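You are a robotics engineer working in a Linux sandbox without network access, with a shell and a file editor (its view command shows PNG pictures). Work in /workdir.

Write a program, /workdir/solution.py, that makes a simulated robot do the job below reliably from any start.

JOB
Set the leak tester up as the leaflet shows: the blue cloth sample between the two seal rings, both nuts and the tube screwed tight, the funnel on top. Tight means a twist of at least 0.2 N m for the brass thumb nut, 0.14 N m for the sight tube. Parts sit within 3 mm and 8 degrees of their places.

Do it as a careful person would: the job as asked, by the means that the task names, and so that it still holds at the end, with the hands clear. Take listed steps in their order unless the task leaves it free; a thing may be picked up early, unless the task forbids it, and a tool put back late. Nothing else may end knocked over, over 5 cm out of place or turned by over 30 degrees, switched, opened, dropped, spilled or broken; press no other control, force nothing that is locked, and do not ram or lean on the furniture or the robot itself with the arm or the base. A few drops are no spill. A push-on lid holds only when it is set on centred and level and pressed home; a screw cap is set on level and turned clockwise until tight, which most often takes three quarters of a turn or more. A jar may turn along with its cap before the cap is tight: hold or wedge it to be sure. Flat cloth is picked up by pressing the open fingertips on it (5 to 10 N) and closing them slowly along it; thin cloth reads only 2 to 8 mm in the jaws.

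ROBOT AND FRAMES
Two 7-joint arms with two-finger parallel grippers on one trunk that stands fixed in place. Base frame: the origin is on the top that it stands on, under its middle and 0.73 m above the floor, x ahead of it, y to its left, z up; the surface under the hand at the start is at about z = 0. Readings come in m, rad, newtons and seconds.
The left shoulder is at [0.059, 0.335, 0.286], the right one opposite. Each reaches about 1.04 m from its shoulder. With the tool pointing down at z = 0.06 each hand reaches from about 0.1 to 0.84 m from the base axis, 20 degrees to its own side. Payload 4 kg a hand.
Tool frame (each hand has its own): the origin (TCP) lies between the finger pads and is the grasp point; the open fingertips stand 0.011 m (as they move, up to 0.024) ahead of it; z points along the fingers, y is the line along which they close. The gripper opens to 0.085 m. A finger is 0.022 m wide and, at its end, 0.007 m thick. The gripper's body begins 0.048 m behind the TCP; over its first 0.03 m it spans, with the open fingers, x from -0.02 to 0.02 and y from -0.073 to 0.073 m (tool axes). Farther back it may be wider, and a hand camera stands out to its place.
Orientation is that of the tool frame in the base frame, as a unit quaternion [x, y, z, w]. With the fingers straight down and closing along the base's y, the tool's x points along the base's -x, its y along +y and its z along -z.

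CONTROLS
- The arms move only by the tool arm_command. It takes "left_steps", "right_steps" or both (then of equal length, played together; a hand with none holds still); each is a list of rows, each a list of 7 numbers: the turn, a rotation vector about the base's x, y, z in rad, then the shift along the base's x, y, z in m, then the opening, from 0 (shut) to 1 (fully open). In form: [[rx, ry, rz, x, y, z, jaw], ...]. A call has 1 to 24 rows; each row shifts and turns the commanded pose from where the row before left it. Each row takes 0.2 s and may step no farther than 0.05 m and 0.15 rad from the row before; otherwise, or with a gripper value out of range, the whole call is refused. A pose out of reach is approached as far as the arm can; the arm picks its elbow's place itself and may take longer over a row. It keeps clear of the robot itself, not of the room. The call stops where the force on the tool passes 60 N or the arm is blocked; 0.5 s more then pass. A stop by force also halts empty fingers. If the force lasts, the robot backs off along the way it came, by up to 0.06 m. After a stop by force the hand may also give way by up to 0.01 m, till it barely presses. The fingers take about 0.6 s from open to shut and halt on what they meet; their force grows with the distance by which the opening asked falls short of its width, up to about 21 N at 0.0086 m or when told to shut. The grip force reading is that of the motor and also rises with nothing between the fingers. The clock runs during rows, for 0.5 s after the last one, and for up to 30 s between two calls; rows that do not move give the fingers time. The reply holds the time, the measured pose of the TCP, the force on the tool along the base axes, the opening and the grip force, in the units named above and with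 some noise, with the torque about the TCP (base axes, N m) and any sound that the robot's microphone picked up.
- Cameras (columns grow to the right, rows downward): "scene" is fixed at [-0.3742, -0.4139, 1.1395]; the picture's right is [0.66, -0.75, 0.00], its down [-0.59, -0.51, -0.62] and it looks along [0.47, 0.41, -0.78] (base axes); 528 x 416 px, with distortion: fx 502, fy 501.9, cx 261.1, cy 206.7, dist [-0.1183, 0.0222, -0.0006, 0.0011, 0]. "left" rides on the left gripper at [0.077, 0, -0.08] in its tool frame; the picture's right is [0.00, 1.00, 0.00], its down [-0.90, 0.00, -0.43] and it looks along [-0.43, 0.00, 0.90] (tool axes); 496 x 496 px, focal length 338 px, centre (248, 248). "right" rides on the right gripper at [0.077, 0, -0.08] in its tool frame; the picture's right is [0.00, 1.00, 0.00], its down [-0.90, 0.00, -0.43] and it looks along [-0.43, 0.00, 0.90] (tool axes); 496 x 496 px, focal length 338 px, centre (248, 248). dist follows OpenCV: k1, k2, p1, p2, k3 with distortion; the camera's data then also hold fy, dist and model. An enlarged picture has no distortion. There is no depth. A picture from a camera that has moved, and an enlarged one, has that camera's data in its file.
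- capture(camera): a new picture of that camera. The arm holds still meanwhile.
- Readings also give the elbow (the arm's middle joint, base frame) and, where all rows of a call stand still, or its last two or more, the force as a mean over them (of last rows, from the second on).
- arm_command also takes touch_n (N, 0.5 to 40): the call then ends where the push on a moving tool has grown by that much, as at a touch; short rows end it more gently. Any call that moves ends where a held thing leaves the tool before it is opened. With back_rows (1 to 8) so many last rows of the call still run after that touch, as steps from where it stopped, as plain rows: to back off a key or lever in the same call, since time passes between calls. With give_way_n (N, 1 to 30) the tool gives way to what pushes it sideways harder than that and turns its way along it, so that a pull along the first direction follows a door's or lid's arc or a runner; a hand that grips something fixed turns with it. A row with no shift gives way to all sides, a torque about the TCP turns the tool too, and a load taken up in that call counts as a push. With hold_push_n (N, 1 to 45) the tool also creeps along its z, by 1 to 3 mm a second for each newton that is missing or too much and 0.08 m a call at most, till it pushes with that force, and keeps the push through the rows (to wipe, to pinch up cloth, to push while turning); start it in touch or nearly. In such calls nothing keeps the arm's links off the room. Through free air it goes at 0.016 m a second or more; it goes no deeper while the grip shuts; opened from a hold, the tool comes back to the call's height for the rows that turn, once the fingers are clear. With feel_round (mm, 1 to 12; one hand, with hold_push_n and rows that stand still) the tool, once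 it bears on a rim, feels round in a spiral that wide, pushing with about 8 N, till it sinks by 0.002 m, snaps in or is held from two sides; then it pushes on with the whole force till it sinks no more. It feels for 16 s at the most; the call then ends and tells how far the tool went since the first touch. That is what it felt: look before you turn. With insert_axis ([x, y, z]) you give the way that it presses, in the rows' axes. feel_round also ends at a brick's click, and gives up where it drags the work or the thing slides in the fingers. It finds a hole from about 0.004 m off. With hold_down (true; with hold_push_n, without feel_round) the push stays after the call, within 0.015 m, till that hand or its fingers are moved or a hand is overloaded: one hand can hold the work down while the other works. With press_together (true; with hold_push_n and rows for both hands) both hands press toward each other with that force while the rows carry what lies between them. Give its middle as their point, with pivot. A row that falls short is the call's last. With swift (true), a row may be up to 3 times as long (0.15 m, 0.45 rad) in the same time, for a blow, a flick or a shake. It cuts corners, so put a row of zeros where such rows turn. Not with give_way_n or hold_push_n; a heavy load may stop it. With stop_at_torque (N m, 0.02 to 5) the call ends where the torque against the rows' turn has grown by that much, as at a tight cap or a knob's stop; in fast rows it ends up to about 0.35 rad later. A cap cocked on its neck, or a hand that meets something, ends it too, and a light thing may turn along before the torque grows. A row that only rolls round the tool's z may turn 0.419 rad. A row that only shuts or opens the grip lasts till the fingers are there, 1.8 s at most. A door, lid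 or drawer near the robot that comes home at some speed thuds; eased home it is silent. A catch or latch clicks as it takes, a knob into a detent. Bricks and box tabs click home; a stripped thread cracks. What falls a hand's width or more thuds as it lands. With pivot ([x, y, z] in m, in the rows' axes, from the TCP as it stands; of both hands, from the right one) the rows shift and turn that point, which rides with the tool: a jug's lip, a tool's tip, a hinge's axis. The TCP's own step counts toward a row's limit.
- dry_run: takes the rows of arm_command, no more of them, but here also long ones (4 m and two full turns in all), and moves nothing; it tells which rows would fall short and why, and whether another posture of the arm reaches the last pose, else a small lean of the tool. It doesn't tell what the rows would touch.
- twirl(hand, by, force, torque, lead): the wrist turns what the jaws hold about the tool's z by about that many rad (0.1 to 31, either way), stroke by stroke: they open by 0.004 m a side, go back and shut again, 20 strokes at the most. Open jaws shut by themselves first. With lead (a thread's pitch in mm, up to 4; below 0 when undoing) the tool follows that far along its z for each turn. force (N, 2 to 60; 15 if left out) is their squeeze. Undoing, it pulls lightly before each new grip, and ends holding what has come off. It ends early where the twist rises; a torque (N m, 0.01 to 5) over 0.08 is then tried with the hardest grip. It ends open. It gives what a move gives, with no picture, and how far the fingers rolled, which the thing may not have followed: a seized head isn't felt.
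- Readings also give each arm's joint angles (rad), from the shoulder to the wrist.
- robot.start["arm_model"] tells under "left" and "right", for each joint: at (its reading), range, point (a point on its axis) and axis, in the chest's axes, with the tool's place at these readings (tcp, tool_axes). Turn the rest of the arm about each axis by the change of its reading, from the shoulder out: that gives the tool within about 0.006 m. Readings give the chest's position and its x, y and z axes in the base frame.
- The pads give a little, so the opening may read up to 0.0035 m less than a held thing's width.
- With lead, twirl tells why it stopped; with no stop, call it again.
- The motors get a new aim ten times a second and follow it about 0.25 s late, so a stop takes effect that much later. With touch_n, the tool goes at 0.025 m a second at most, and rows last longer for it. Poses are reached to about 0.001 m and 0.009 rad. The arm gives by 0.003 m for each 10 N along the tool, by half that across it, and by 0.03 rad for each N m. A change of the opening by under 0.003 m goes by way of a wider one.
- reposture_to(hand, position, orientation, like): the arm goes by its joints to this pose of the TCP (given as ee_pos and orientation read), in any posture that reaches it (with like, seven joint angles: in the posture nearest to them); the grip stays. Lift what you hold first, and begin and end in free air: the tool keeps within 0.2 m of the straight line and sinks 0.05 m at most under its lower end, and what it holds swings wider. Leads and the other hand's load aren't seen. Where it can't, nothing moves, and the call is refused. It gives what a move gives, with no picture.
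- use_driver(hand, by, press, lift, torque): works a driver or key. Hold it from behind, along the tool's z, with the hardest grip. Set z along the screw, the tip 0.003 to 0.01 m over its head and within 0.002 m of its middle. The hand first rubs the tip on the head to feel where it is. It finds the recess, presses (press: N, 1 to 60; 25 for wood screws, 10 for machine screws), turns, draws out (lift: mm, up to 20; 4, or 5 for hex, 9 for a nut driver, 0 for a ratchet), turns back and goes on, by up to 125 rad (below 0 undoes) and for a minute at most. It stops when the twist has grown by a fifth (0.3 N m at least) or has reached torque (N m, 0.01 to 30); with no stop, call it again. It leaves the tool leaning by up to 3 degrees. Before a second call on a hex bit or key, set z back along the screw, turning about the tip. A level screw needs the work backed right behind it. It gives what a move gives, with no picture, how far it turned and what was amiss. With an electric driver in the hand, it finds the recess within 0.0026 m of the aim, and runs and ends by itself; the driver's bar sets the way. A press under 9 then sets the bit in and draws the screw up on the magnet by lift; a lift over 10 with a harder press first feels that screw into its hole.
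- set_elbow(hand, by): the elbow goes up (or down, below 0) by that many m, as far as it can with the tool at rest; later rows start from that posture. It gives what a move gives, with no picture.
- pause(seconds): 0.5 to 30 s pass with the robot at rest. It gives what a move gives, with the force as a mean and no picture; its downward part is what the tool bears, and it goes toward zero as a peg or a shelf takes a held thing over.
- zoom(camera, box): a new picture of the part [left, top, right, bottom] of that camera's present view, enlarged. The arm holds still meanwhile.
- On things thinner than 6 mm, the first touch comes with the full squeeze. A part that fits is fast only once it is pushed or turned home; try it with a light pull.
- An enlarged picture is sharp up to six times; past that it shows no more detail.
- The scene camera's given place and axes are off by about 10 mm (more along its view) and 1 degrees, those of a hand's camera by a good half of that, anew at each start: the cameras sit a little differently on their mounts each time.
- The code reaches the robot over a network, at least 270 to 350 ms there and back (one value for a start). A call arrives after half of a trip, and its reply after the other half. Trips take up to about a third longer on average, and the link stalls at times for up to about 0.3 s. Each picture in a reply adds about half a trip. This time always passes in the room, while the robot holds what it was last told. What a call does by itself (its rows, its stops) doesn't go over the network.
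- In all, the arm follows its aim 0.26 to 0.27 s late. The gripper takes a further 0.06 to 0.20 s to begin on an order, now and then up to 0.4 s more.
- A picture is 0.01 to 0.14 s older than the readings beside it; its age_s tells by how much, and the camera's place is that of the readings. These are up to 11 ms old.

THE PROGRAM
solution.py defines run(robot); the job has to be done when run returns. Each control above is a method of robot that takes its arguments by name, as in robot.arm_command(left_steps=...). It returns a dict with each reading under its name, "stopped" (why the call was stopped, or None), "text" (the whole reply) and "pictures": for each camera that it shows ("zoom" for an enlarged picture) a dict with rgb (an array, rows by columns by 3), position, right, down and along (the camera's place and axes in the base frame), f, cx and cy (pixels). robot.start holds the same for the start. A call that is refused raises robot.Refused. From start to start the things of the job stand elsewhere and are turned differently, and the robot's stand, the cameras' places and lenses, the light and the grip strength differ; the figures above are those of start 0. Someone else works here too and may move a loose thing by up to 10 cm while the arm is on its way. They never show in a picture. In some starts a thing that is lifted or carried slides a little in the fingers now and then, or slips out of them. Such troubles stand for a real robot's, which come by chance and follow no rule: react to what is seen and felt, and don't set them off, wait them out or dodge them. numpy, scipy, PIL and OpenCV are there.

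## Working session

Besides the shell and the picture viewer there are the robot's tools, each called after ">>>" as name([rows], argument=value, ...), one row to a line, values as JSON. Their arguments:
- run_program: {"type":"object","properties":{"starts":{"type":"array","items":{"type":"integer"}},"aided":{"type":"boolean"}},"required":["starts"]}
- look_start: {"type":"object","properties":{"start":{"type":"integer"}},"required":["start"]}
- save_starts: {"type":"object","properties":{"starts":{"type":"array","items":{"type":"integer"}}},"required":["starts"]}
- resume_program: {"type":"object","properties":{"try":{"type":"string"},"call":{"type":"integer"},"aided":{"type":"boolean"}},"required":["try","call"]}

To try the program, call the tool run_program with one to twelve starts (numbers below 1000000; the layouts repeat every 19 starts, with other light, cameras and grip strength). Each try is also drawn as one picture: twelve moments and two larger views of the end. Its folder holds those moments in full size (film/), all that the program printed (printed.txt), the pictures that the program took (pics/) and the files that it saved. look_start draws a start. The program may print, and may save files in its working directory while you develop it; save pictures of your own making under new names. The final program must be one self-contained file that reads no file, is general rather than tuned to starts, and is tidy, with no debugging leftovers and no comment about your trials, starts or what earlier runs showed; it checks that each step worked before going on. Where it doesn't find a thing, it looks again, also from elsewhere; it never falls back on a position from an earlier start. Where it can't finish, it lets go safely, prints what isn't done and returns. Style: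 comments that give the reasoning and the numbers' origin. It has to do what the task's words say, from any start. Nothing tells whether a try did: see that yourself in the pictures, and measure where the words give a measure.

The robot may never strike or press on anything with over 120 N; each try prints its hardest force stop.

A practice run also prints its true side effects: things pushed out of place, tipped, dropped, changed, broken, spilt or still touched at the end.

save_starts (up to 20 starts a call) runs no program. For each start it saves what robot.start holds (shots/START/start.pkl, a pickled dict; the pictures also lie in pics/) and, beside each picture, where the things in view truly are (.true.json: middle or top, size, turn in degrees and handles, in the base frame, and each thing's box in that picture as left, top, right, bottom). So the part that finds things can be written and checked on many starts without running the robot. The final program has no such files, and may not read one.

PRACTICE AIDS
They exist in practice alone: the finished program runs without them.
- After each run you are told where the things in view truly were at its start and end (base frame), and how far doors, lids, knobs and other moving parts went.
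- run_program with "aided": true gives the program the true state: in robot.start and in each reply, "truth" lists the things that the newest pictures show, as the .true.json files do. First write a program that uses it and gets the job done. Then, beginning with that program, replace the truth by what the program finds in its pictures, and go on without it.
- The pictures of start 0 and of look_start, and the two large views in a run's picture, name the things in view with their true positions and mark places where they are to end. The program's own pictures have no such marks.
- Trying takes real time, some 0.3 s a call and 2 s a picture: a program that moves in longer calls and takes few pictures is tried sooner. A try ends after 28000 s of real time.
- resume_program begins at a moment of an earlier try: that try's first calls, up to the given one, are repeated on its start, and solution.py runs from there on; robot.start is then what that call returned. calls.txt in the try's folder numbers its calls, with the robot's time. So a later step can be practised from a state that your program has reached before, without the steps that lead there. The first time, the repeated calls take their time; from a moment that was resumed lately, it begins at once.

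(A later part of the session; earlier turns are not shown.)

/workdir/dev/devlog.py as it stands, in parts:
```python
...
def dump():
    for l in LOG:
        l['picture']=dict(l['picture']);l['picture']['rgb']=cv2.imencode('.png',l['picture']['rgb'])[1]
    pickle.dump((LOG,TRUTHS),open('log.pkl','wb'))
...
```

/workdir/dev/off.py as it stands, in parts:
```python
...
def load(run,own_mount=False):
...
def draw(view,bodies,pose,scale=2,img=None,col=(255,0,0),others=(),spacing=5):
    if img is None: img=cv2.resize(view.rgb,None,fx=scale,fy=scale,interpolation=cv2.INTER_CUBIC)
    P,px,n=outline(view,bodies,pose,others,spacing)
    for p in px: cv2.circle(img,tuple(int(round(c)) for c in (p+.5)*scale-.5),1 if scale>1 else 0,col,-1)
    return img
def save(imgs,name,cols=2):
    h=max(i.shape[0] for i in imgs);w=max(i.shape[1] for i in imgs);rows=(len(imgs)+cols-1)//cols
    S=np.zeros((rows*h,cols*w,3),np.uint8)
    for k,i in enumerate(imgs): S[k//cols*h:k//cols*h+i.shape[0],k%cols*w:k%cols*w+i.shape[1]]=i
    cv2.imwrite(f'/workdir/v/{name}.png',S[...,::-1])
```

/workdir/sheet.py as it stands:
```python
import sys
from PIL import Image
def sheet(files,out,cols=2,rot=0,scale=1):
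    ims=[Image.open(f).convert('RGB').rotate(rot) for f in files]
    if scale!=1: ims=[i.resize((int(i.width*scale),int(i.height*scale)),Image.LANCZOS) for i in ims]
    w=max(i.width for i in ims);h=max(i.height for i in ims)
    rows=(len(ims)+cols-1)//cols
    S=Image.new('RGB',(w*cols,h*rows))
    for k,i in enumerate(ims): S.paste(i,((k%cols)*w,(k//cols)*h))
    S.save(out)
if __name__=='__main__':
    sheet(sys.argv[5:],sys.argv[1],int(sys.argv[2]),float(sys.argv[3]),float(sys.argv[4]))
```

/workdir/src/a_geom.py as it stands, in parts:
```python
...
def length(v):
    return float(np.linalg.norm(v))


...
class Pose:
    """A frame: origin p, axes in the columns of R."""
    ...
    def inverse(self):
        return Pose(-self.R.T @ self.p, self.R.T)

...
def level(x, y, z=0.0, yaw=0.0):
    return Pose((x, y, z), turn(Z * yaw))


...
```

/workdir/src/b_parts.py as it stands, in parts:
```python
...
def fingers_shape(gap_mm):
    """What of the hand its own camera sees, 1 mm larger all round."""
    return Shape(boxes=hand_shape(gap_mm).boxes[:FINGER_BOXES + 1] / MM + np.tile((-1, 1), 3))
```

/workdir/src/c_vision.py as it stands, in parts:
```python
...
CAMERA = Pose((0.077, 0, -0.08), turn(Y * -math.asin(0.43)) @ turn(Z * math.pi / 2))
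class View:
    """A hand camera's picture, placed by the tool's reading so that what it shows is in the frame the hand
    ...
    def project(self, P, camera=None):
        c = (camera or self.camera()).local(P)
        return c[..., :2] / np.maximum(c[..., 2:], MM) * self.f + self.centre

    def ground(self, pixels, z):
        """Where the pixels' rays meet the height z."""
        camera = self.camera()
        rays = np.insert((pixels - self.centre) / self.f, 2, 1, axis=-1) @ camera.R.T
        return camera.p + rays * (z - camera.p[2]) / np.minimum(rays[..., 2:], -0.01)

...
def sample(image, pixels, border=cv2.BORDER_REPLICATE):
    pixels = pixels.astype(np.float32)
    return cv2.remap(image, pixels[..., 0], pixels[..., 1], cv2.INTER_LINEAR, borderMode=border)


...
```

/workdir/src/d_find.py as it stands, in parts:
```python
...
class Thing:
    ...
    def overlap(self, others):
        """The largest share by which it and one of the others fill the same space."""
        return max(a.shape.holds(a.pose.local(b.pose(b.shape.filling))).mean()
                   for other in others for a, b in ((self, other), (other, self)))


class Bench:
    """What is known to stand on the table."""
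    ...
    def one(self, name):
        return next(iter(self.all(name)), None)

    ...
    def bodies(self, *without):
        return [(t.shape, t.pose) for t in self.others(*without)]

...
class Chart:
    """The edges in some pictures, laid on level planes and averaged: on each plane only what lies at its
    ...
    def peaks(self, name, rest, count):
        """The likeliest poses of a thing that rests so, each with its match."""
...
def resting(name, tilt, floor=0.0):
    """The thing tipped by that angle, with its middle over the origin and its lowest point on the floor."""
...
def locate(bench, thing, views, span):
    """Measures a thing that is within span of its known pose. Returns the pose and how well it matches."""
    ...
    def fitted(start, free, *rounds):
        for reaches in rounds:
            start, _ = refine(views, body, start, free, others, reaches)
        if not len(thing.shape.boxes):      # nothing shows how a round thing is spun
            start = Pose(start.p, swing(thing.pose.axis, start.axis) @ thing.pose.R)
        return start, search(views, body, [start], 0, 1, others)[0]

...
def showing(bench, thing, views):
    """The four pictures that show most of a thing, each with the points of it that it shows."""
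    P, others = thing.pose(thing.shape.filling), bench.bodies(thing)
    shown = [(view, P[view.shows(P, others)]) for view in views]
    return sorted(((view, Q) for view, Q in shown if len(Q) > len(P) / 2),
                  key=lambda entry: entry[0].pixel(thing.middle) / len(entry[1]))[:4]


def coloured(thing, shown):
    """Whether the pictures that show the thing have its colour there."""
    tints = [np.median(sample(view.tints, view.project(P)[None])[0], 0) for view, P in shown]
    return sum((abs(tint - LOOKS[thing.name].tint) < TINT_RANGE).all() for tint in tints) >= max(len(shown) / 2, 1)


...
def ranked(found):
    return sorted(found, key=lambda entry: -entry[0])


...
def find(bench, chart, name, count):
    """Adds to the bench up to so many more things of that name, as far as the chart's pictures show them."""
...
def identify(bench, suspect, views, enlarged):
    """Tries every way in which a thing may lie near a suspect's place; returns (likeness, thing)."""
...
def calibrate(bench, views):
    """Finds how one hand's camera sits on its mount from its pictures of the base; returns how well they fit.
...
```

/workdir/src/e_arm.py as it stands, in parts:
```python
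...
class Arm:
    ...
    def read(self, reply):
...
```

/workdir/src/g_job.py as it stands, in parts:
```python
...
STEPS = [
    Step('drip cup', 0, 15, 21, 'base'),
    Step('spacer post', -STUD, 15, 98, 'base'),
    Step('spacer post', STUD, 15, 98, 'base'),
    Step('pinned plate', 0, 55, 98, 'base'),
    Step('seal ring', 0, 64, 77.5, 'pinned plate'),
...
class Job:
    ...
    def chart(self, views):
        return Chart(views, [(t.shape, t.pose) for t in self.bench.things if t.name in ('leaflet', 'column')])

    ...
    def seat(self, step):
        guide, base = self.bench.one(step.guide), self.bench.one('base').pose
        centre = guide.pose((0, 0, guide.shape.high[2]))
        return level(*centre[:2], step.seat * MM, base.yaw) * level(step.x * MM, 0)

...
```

View /workdir/v/s136a.png

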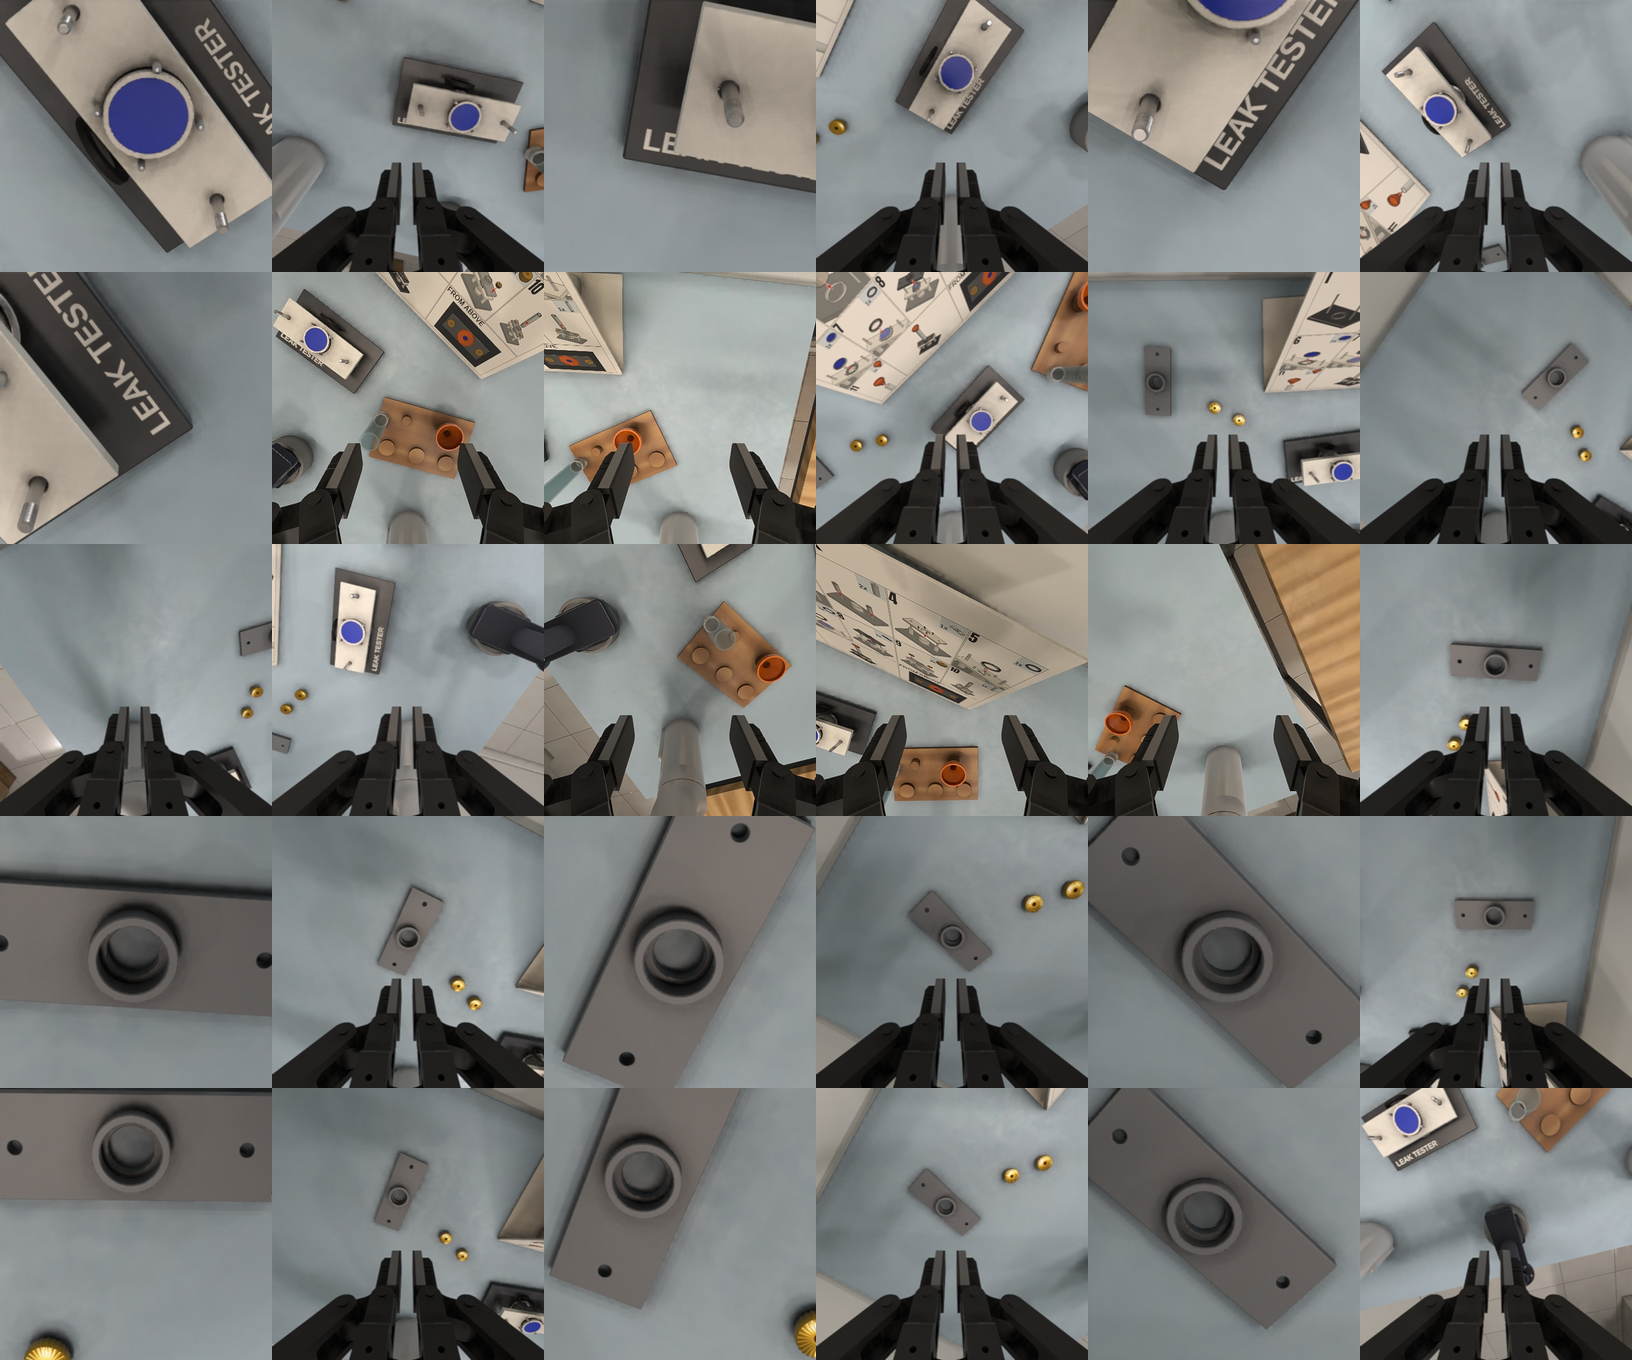

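View /workdir/v/s136b.png

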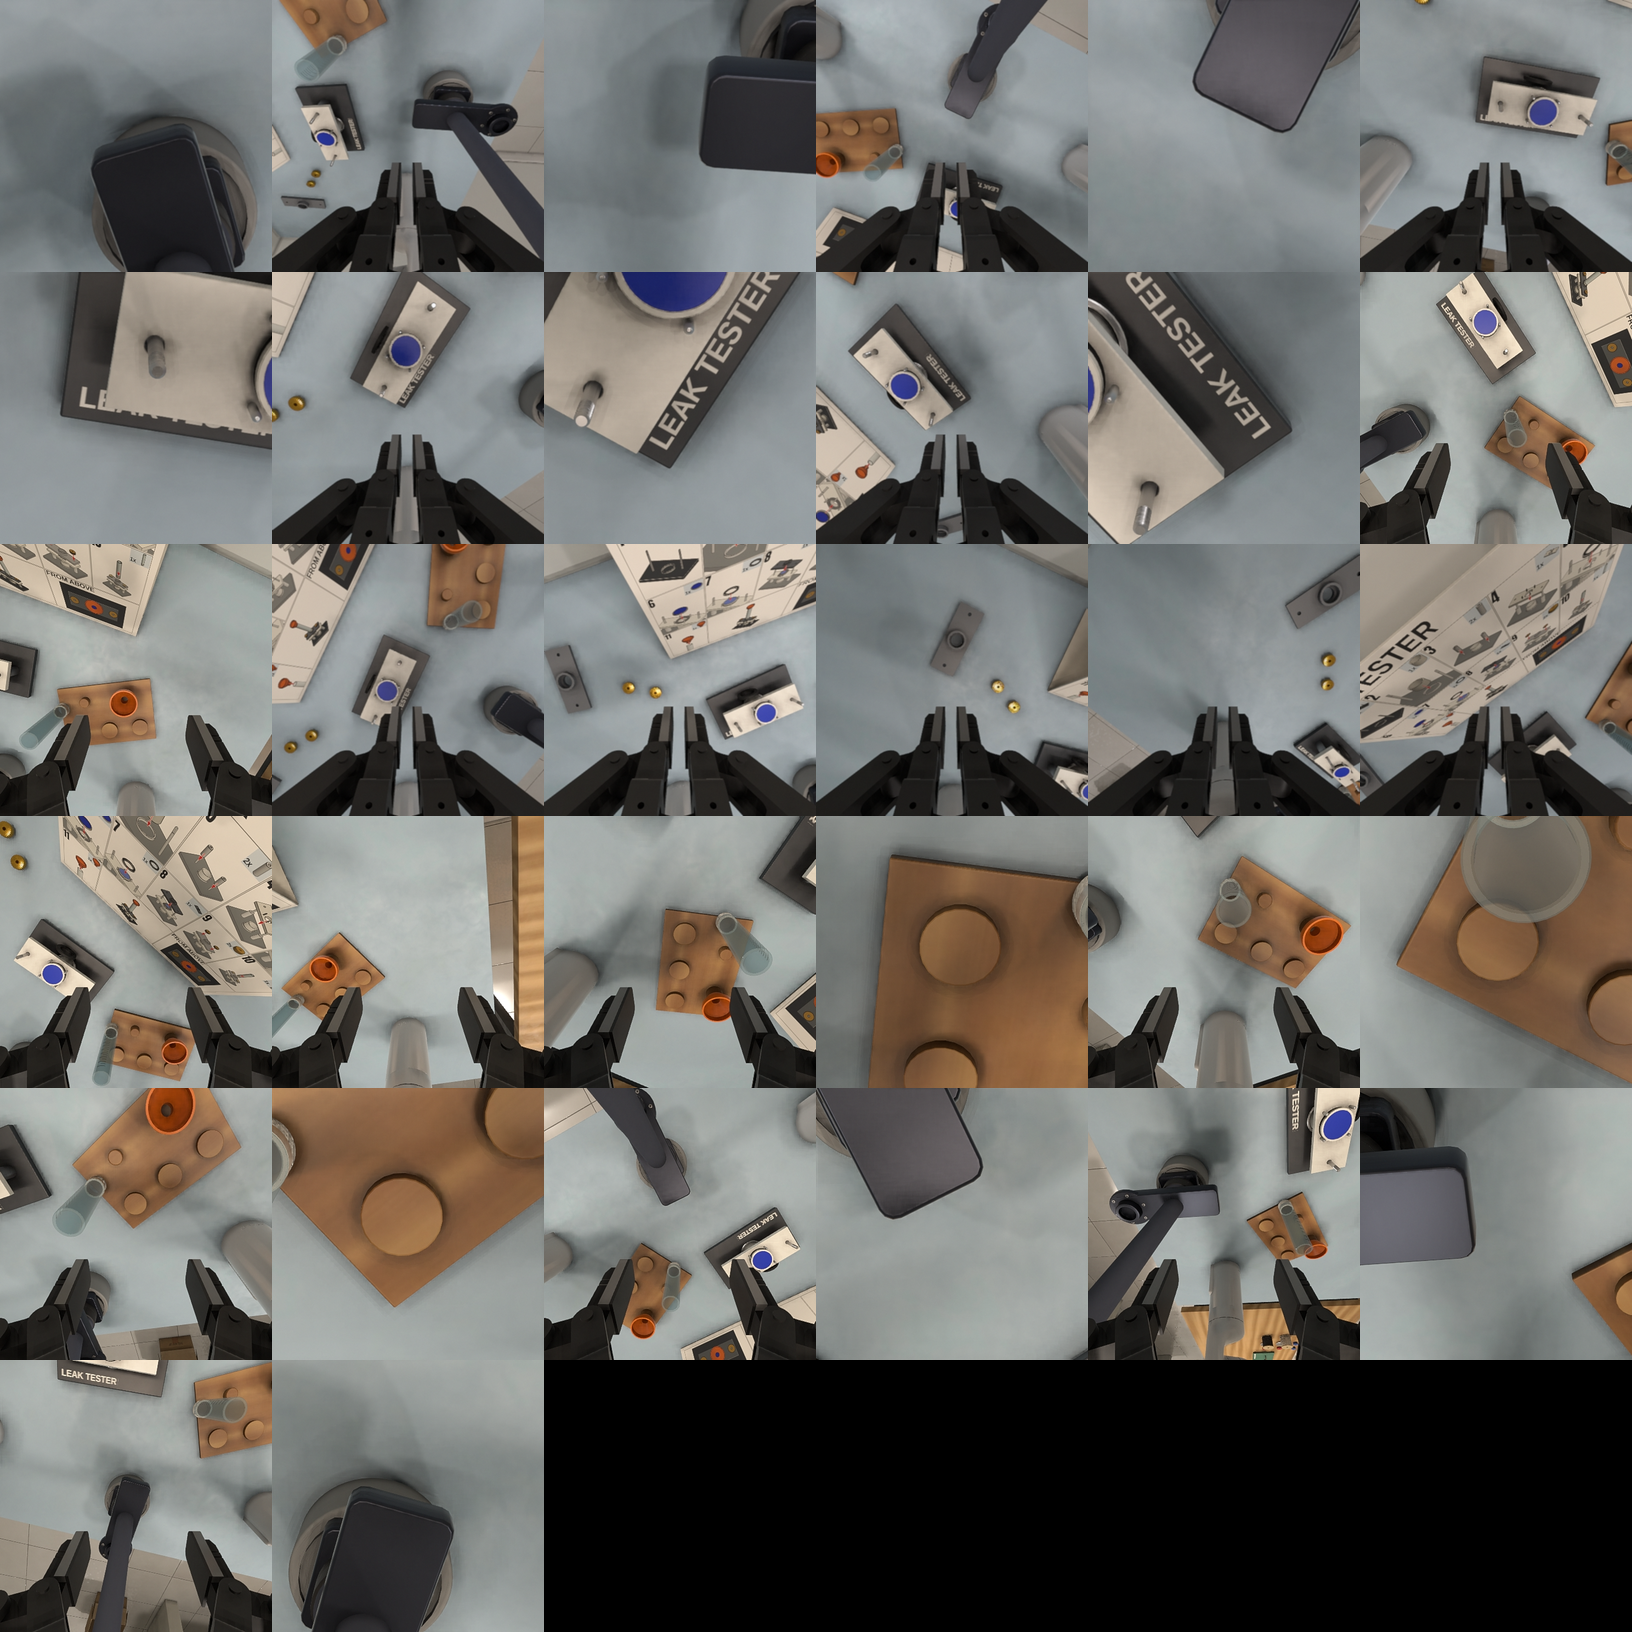

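```bash
cd /workdir && cat >> dev/off.py <<'EOF'

def load_pics(run):
    """views from a try's pics folder; the side of a zoom is that of the nearest shoulder-consistent guess"""
    out=[];mounts={'left':np.zeros(6),'right':np.zeros(6)}
    for f in sorted(glob.glob(f'{run}/pics/*.json')):
        if 'scene' in f: continue
        j=json.load(open(f));j['rgb']=cv2.imread(f[:-4]+'png')[...,::-1].copy()
        cam=Pose(j['position'],Rotation.from_matrix(np.transpose([j['right'],j['down'],j['along']])).as_matrix())
        tool=cam*CAMERA.inverse();v=View(j,tool,.01,np.zeros(6));v.tool=tool;v.name=os.path.basename(f)[:-5];out.append(v)
    return out
EOF
cat > dev/q1.py <<'EOF'
exec(open('/workdir/dev/off.py').read())
V=load_pics('/workdir/runs/022_start136')
for v in V:
    if 455<int(v.name[:3])<500 or int(v.name[:3])<80: print(v.name,(v.tool.p*1e3).round(),round(v.f), (v.ground(v.size/2,0.03)*1e3).round())
EOF
python3 dev/q1.py; awk '$1>395 && $1<450' runs/022_start136/calls.txt | tr '\n' ';'
```

```text
000_left [422. 180. 361.] 338 [542. 181.  30.]
000_right [ 416. -196.  343.] 338 [ 527. -195.   30.]
013_right [291. -94. 311.] 338 [ 279. -110.   30.]
017_right [ 391. -301.  311.] 338 [ 371. -302.   30.]
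024_left [316. 117. 309.] 338 [301. 130.  30.]
027_left [393. 335. 309.] 338 [373. 335.  30.]
031_left [315. 551. 313.] 338 [299. 537.  30.]
035_zoom [234. 154. 233.] 594 [254.  91.  30.]
039_zoom [263.  -8. 288.] 710 [255.  92.  30.]
043_zoom [337.  81. 233.] 594 [254.  92.  30.]
046_zoom [206. 117. 234.] 594 [255.  92.  30.]
056_zoom [211.  50. 235.] 594 [255.  96.  30.]
060_zoom [341. 149. 289.] 713 [256.  96.  30.]
063_zoom [227. 176. 236.] 600 [255.  96.  30.]
067_zoom [254.  40. 232.] 592 [254.  96.  30.]
073_right [ 322. -477.  310.] 338 [ 266. -449.   30.]
078_right [491. -96. 309.] 338 [ 473. -106.   30.]
469_left [296.  97. 280.] 338 [215.  95.  30.]
472_left [244.  50. 280.] 338 [261. 130.  30.]
475_left [284. 102. 301.] 338 [198.  72.  30.]
476_zoom [284. 102. 301.] 1260 [231.  84.  30.]
480_left [276.  75. 301.] 338 [217. 145.  30.]
481_zoom [276.  75. 301.] 1260 [241. 117.  30.]
484_left [248.  72. 301.] 338 [291. 151.  30.]
485_zoom [248.  72. 301.] 1269 [275. 120.  30.]
489_left [230. 169. 220.] 338 [180. 151.  30.]
490_zoom [230. 169. 220.] 1269 [207. 162.  30.]
493_left [222. 143. 219.] 338 [187. 182.  30.]
494_zoom [222. 143. 219.] 1269 [206. 161.  30.]
497_left [194. 140. 218.] 338 [218. 184.  30.]
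498_zoom [194. 140. 218.] 1269 [206. 161.  30.]
396 877.2 s arm_command;397 879.1 s arm_command;398 881.2 s arm_command;399 881.5 s zoom;400 882.9 s dry_run;401 887.4 s arm_command;402 887.9 s zoom;403 888.4 s dry_run;404 890.9 s arm_command;405 891.3 s zoom;406 893.2 s arm_command;407 894.5 s arm_command;408 899.6 s arm_command;409 900.9 s arm_command;410 902.3 s arm_command;411 904.4 s arm_command;412 906.0 s arm_command;413 908.9 s arm_command;414 909.6 s dry_run;415 913.9 s arm_command;416 915.4 s arm_command;417 917.1 s arm_command;418 917.5 s dry_run;419 922.1 s arm_command;420 922.5 s capture;421 923.2 s dry_run;422 928.0 s arm_command;423 928.4 s capture;424 937.7 s dry_run;425 943.0 s arm_command;426 943.4 s capture;427 944.0 s zoom;428 944.6 s dry_run;429 948.8 s arm_command;430 949.3 s capture;431 949.8 s zoom;432 950.4 s dry_run;433 954.5 s arm_command;434 954.9 s capture;435 955.5 s zoom;436 967.2 s dry_run;437 973.0 s arm_command;438 974.4 s arm_command;439 974.8 s capture;440 975.3 s zoom;441 975.9 s dry_run;442 980.0 s arm_command;443 980.3 s capture;444 980.9 s zoom;445 981.5 s dry_run;446 985.7 s arm_command;447 986.1 s capture;448 986.7 s zoom;449 997.4 s dry_run;
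```

```bash
cd /workdir && P=runs/022_start136/pics; python3 sheet.py v/s136c.png 3 0 1 $P/469_left.png $P/472_left.png $P/476_zoom.png $P/481_zoom.png $P/485_zoom.png $P/489_left.png
```

```text
(no output)
```

View /workdir/v/s136c.png

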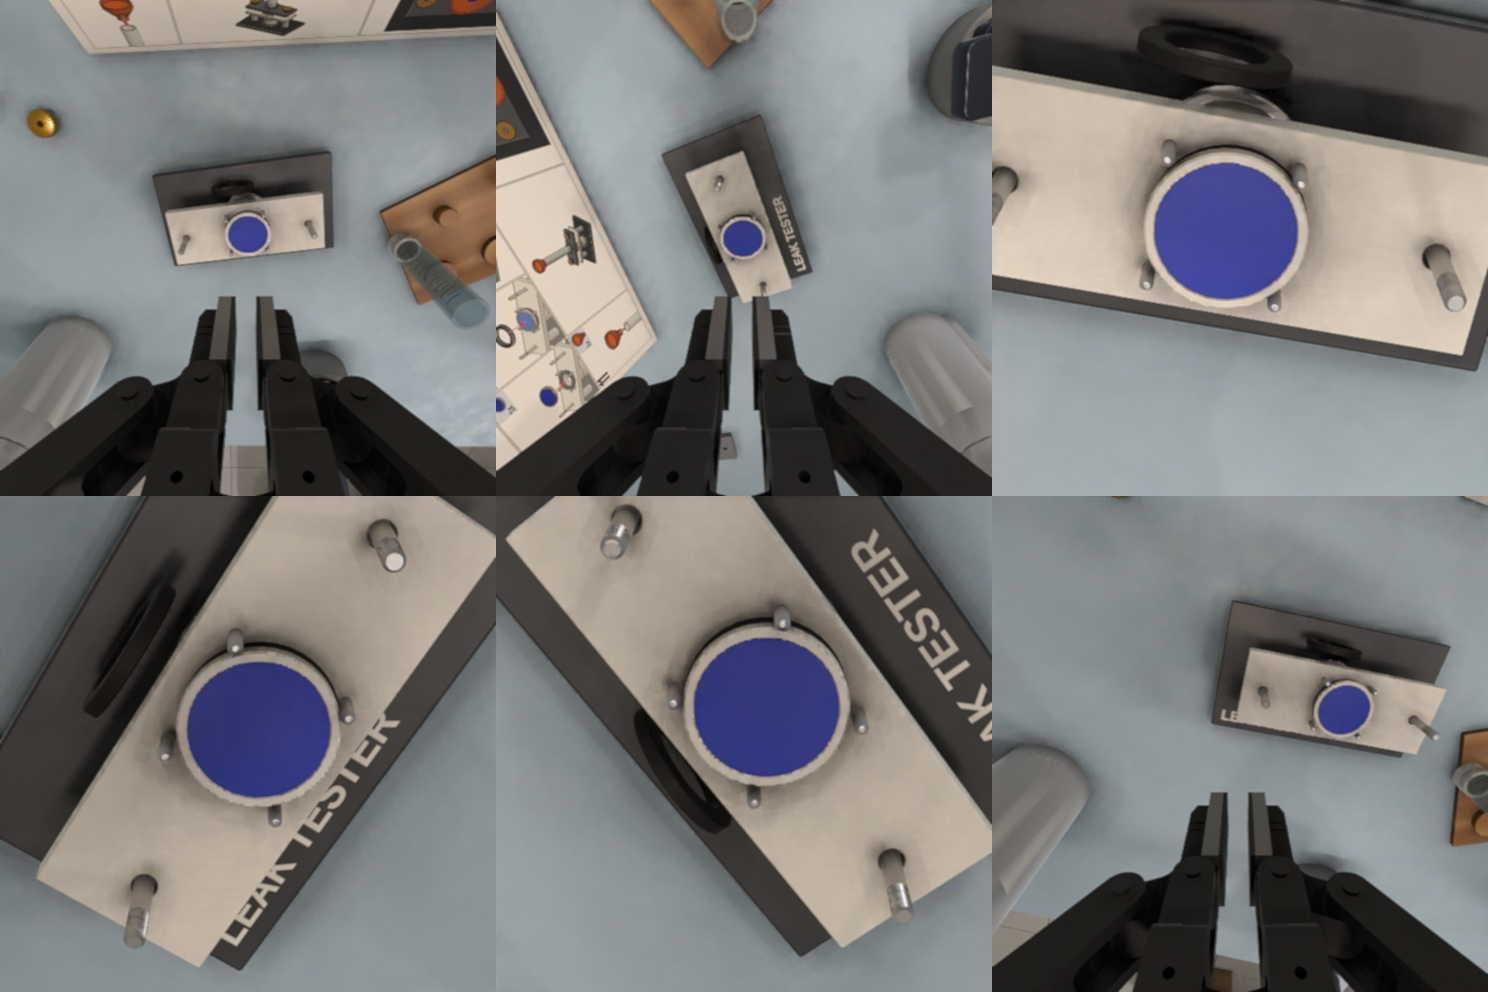

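```bash
cd /workdir && cat > dev/q2.py <<'EOF'
exec(open('/workdir/dev/off.py').read())
for f in('e_arm','f_plan','g_job'): exec(compile(open(f'/workdir/src/{f}.py').read(),f,'exec'))
def dev(*a):pass
V=load_pics('/workdir/runs/022_start136');M={'left':np.zeros(6),'right':np.zeros(6)};side='left'
for v in V:
    n=int(v.name[:3])
    if 'zoom' not in v.name: side=v.name[4:]
    if 50<n<70: side='right'
    v.side=side;v.mount=M[side];v.n=n
    if side=='right' or n<100: v.hand=fingers_shape(85 if n<100 else 64),v.tool
job=Job.__new__(Job);b=job.bench=Bench([(0,0),(.059,.335),(.059,-.335)]);job.fitted={}
def add(n,x,y,z,yaw): b.things.append(Thing(n,level(x,y,z,np.radians(yaw))))
add('base',.255,.097,0,-82)
for s in M: print(s,calibrate(b,[v for v in V if v.side==s and v.n<70]),M[s]*1e3)
for st in STEPS[:6]:
    t=Thing(st.name,job.seat(st));t.fitted=True;b.things.append(t);job.fitted[st]=t
add('socket plate',.433,.483,0,176);add('thumb nut',.347,.303,0,0);add('thumb nut',.376,.358,0,0);add('parts board',.244,-.182,0,-60)
add('sight tube',.218,-.084,.008,0);add('funnel',.299,-.202,.012,0)
find(b,Chart([v for v in V if v.n<100],[]),'leaflet',1);print(b.one('leaflet').middle)
N={v.n:v for v in V}
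pickle.dump(([(t.name,t.pose.p,t.pose.R,t.fitted) for t in b.things],M),open('dev/b136.pkl','wb'))
def show(L): 
    for t in L: print('  ',(t.middle*1e3).round(),t.pose.axis)
close=[N[469],N[472]];allv=close+[v for v in V if 503<v.n<541]
for views in(close,allv):
    ch=job.chart(views)
    for tilt in(50,70,90):
        pk=ranked([p for fl in np.arange(0,.1,.011) for p in ch.peaks('seal ring',resting('seal ring',np.radians(tilt),fl),5)])
        print(len(views),tilt,[(round(m,2),(t.middle*1e3).round().tolist(),round(t.overlap(b.things),2)) for m,t in pk[:4]])
        print('   true:',[(i,round(m,2),(t.middle*1e3).round().tolist(),coloured(t,showing(b,t,views))) for i,(m,t) in enumerate(pk) if length(t.middle-(.291,.112,.037))<.015][:2])
t=Thing('seal ring',level(.291,.112)*resting('seal ring',math.pi/2,.015))
m,t=identify(b,t,[N[475],N[480],N[484]],[N[476],N[481],N[485]]);print(m);show([t])
save([draw(v,[(t.shape,Pose())],t.pose,1,others=b.bodies()) for v in(N[476],N[481],N[485])],'q2',3)
EOF
time OMP_NUM_THREADS=1 python3 dev/q2.py
```

```text
left 0.823445318084346 [  1.02  -2.4  -12.71   2.37  -1.9    1.12]
right 0.8678267308404295 [-1.14 -3.92 -2.16 -5.58 -3.16  0.41]
[0.5  0.04 0.14]
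2 50 [(0.58, [255.0, 93.0, 73.0], np.float64(0.15)), (0.56, [258.0, 93.0, 84.0], np.float64(0.18)), (0.54, [252.0, 96.0, 62.0], np.float64(0.13)), (0.53, [348.0, 294.0, 18.0], np.float64(0.08))]
   true: [(47, 0.37, [288.0, 111.0, 51.0], np.True_)]
2 70 [(0.58, [210.0, 96.0, 32.0], np.float64(0.05)), (0.58, [285.0, 108.0, 43.0], np.float64(0.26)), (0.57, [294.0, 105.0, 54.0], np.float64(0.0)), (0.57, [294.0, 105.0, 65.0], np.float64(0.0))]
   true: [(1, 0.58, [285.0, 108.0, 43.0], np.False_), (4, 0.56, [288.0, 108.0, 32.0], np.True_)]
2 90 [(0.73, [279.0, 114.0, 44.0], np.float64(0.22)), (0.71, [288.0, 102.0, 77.0], np.float64(0.0)), (0.71, [279.0, 99.0, 55.0], np.float64(0.17)), (0.7, [282.0, 102.0, 66.0], np.float64(0.06))]
   true: [(0, 0.73, [279.0, 114.0, 44.0], np.True_), (29, 0.65, [282.0, 108.0, 33.0], np.True_)]
12 50 [(0.6, [432.0, 486.0, 18.0], np.float64(0.24)), (0.56, [435.0, 480.0, 29.0], np.float64(0.17)), (0.55, [255.0, 93.0, 73.0], np.float64(0.15)), (0.54, [252.0, 96.0, 62.0], np.float64(0.13))]
   true: []
12 70 [(0.56, [156.0, -585.0, 120.0], np.float64(0.0)), (0.56, [147.0, -588.0, 109.0], np.float64(0.0)), (0.56, [126.0, -585.0, 120.0], np.float64(0.0)), (0.55, [138.0, -591.0, 98.0], np.float64(0.0))]
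   true: [(18, 0.54, [288.0, 108.0, 32.0], np.True_), (21, 0.54, [288.0, 111.0, 43.0], np.True_)]
12 90 [(0.76, [399.0, -555.0, 44.0], np.float64(0.0)), (0.75, [330.0, -555.0, 44.0], np.float64(0.0)), (0.75, [351.0, -555.0, 44.0], np.float64(0.0)), (0.74, [309.0, -555.0, 44.0], np.float64(0.0))]
   true: []
0.2843475594730767
   [287. 110.  42.] [0.98 0.09 0.16]
real	0m44.052s
user	0m46.293s
sys	0m2.592s
```

View /workdir/v/q2.png

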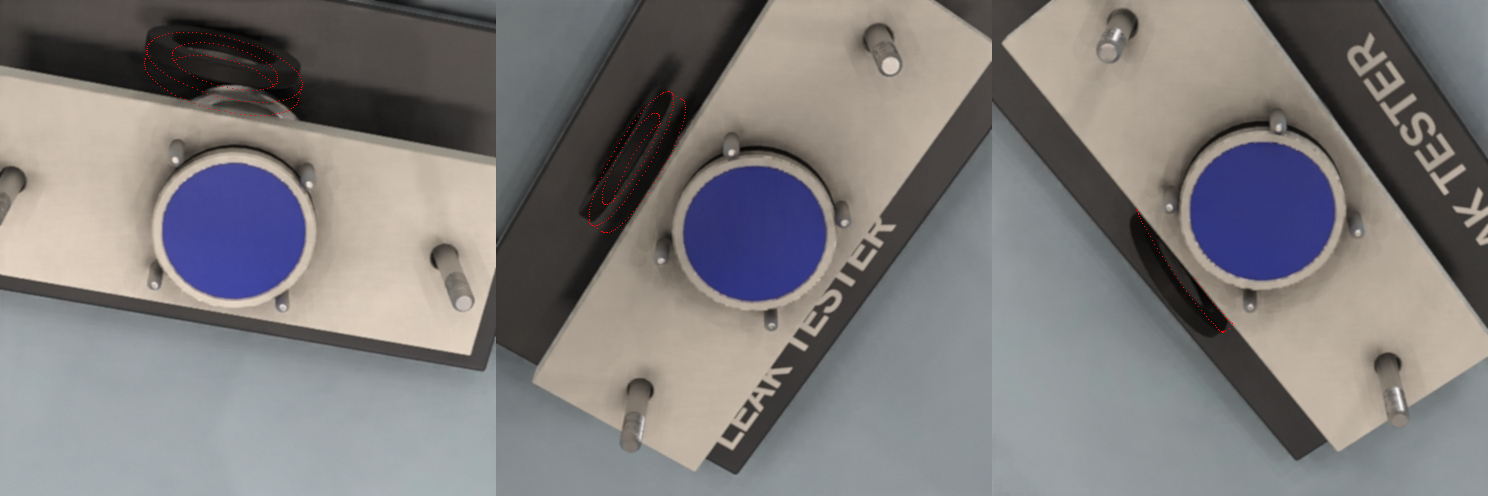

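```bash
cd /workdir && cat > dev/l136.py <<'EOF'
exec(open('/workdir/dev/off.py').read())
for f in('e_arm','f_plan','g_job'): exec(compile(open(f'/workdir/src/{f}.py').read(),f,'exec'))
def dev(*a):pass
T,M=pickle.load(open('/workdir/dev/b136.pkl','rb'))
V=load_pics('/workdir/runs/022_start136');side='left'
for v in V:
    n=int(v.name[:3])
    if 'zoom' not in v.name: side=v.name[4:]
    if 50<n<70: side='right'
    v.side=side;v.mount=M[side];v.n=n
    if side=='right' or n<100: v.hand=fingers_shape(85 if n<100 else 64),v.tool
job=Job.__new__(Job);b=job.bench=Bench([]);job.fitted={}
for n,p,R,f in T:
    t=Thing(n,Pose(p,R));t.fitted=f;b.things.append(t)
N={v.n:v for v in V}
EOF
cat > dev/q3.py <<'EOF'
exec(open('/workdir/dev/l136.py').read())
E=[N[476],N[481],N[485]]
t=Thing('seal ring',level(.291,.112,0,np.radians(8))*resting('seal ring',math.pi/2,.015))
p,m=locate(b,t,E,.004);t.pose=p;print(m,t.middle,p.axis,[v.grain for v in E])
ims=[draw(v,[(t.shape,Pose())],t.pose,1,others=b.bodies()) for v in E]
ims+=[np.repeat((np.linalg.norm(v.field,axis=2)*255).astype(np.uint8)[...,None],3,2) for v in E]
ims+=[np.clip(v.rgb*3.,0,255).astype(np.uint8) for v in E]
save(ims,'q3',3)
for v,P in showing(b,t,E+[N[469],N[472]]): print(v.name,np.median(sample(v.tints,v.project(P)[None])[0],0),np.median(sample(v.image,v.project(P)[None])[0],0))
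EOF
time OMP_NUM_THREADS=1 python3 dev/q3.py
```

```text
0.509008014939493 [0.29 0.11 0.04] [ 0.99  0.11 -0.01] [0.839663925436234, 0.8366035588718841, 0.8446268188154378]
476_zoom [-1.62  0.05 -0.06] [30.15 28.24 26.12]
481_zoom [-1.63  0.06 -0.06] [24.01 22.   20.42]
485_zoom [-1.71  0.07 -0.06] [23.35 21.38 19.72]
469_left [-1.67  0.07 -0.07] [25.74 23.35 21.45]
real	0m3.677s
user	0m3.200s
sys	0m0.495s
```

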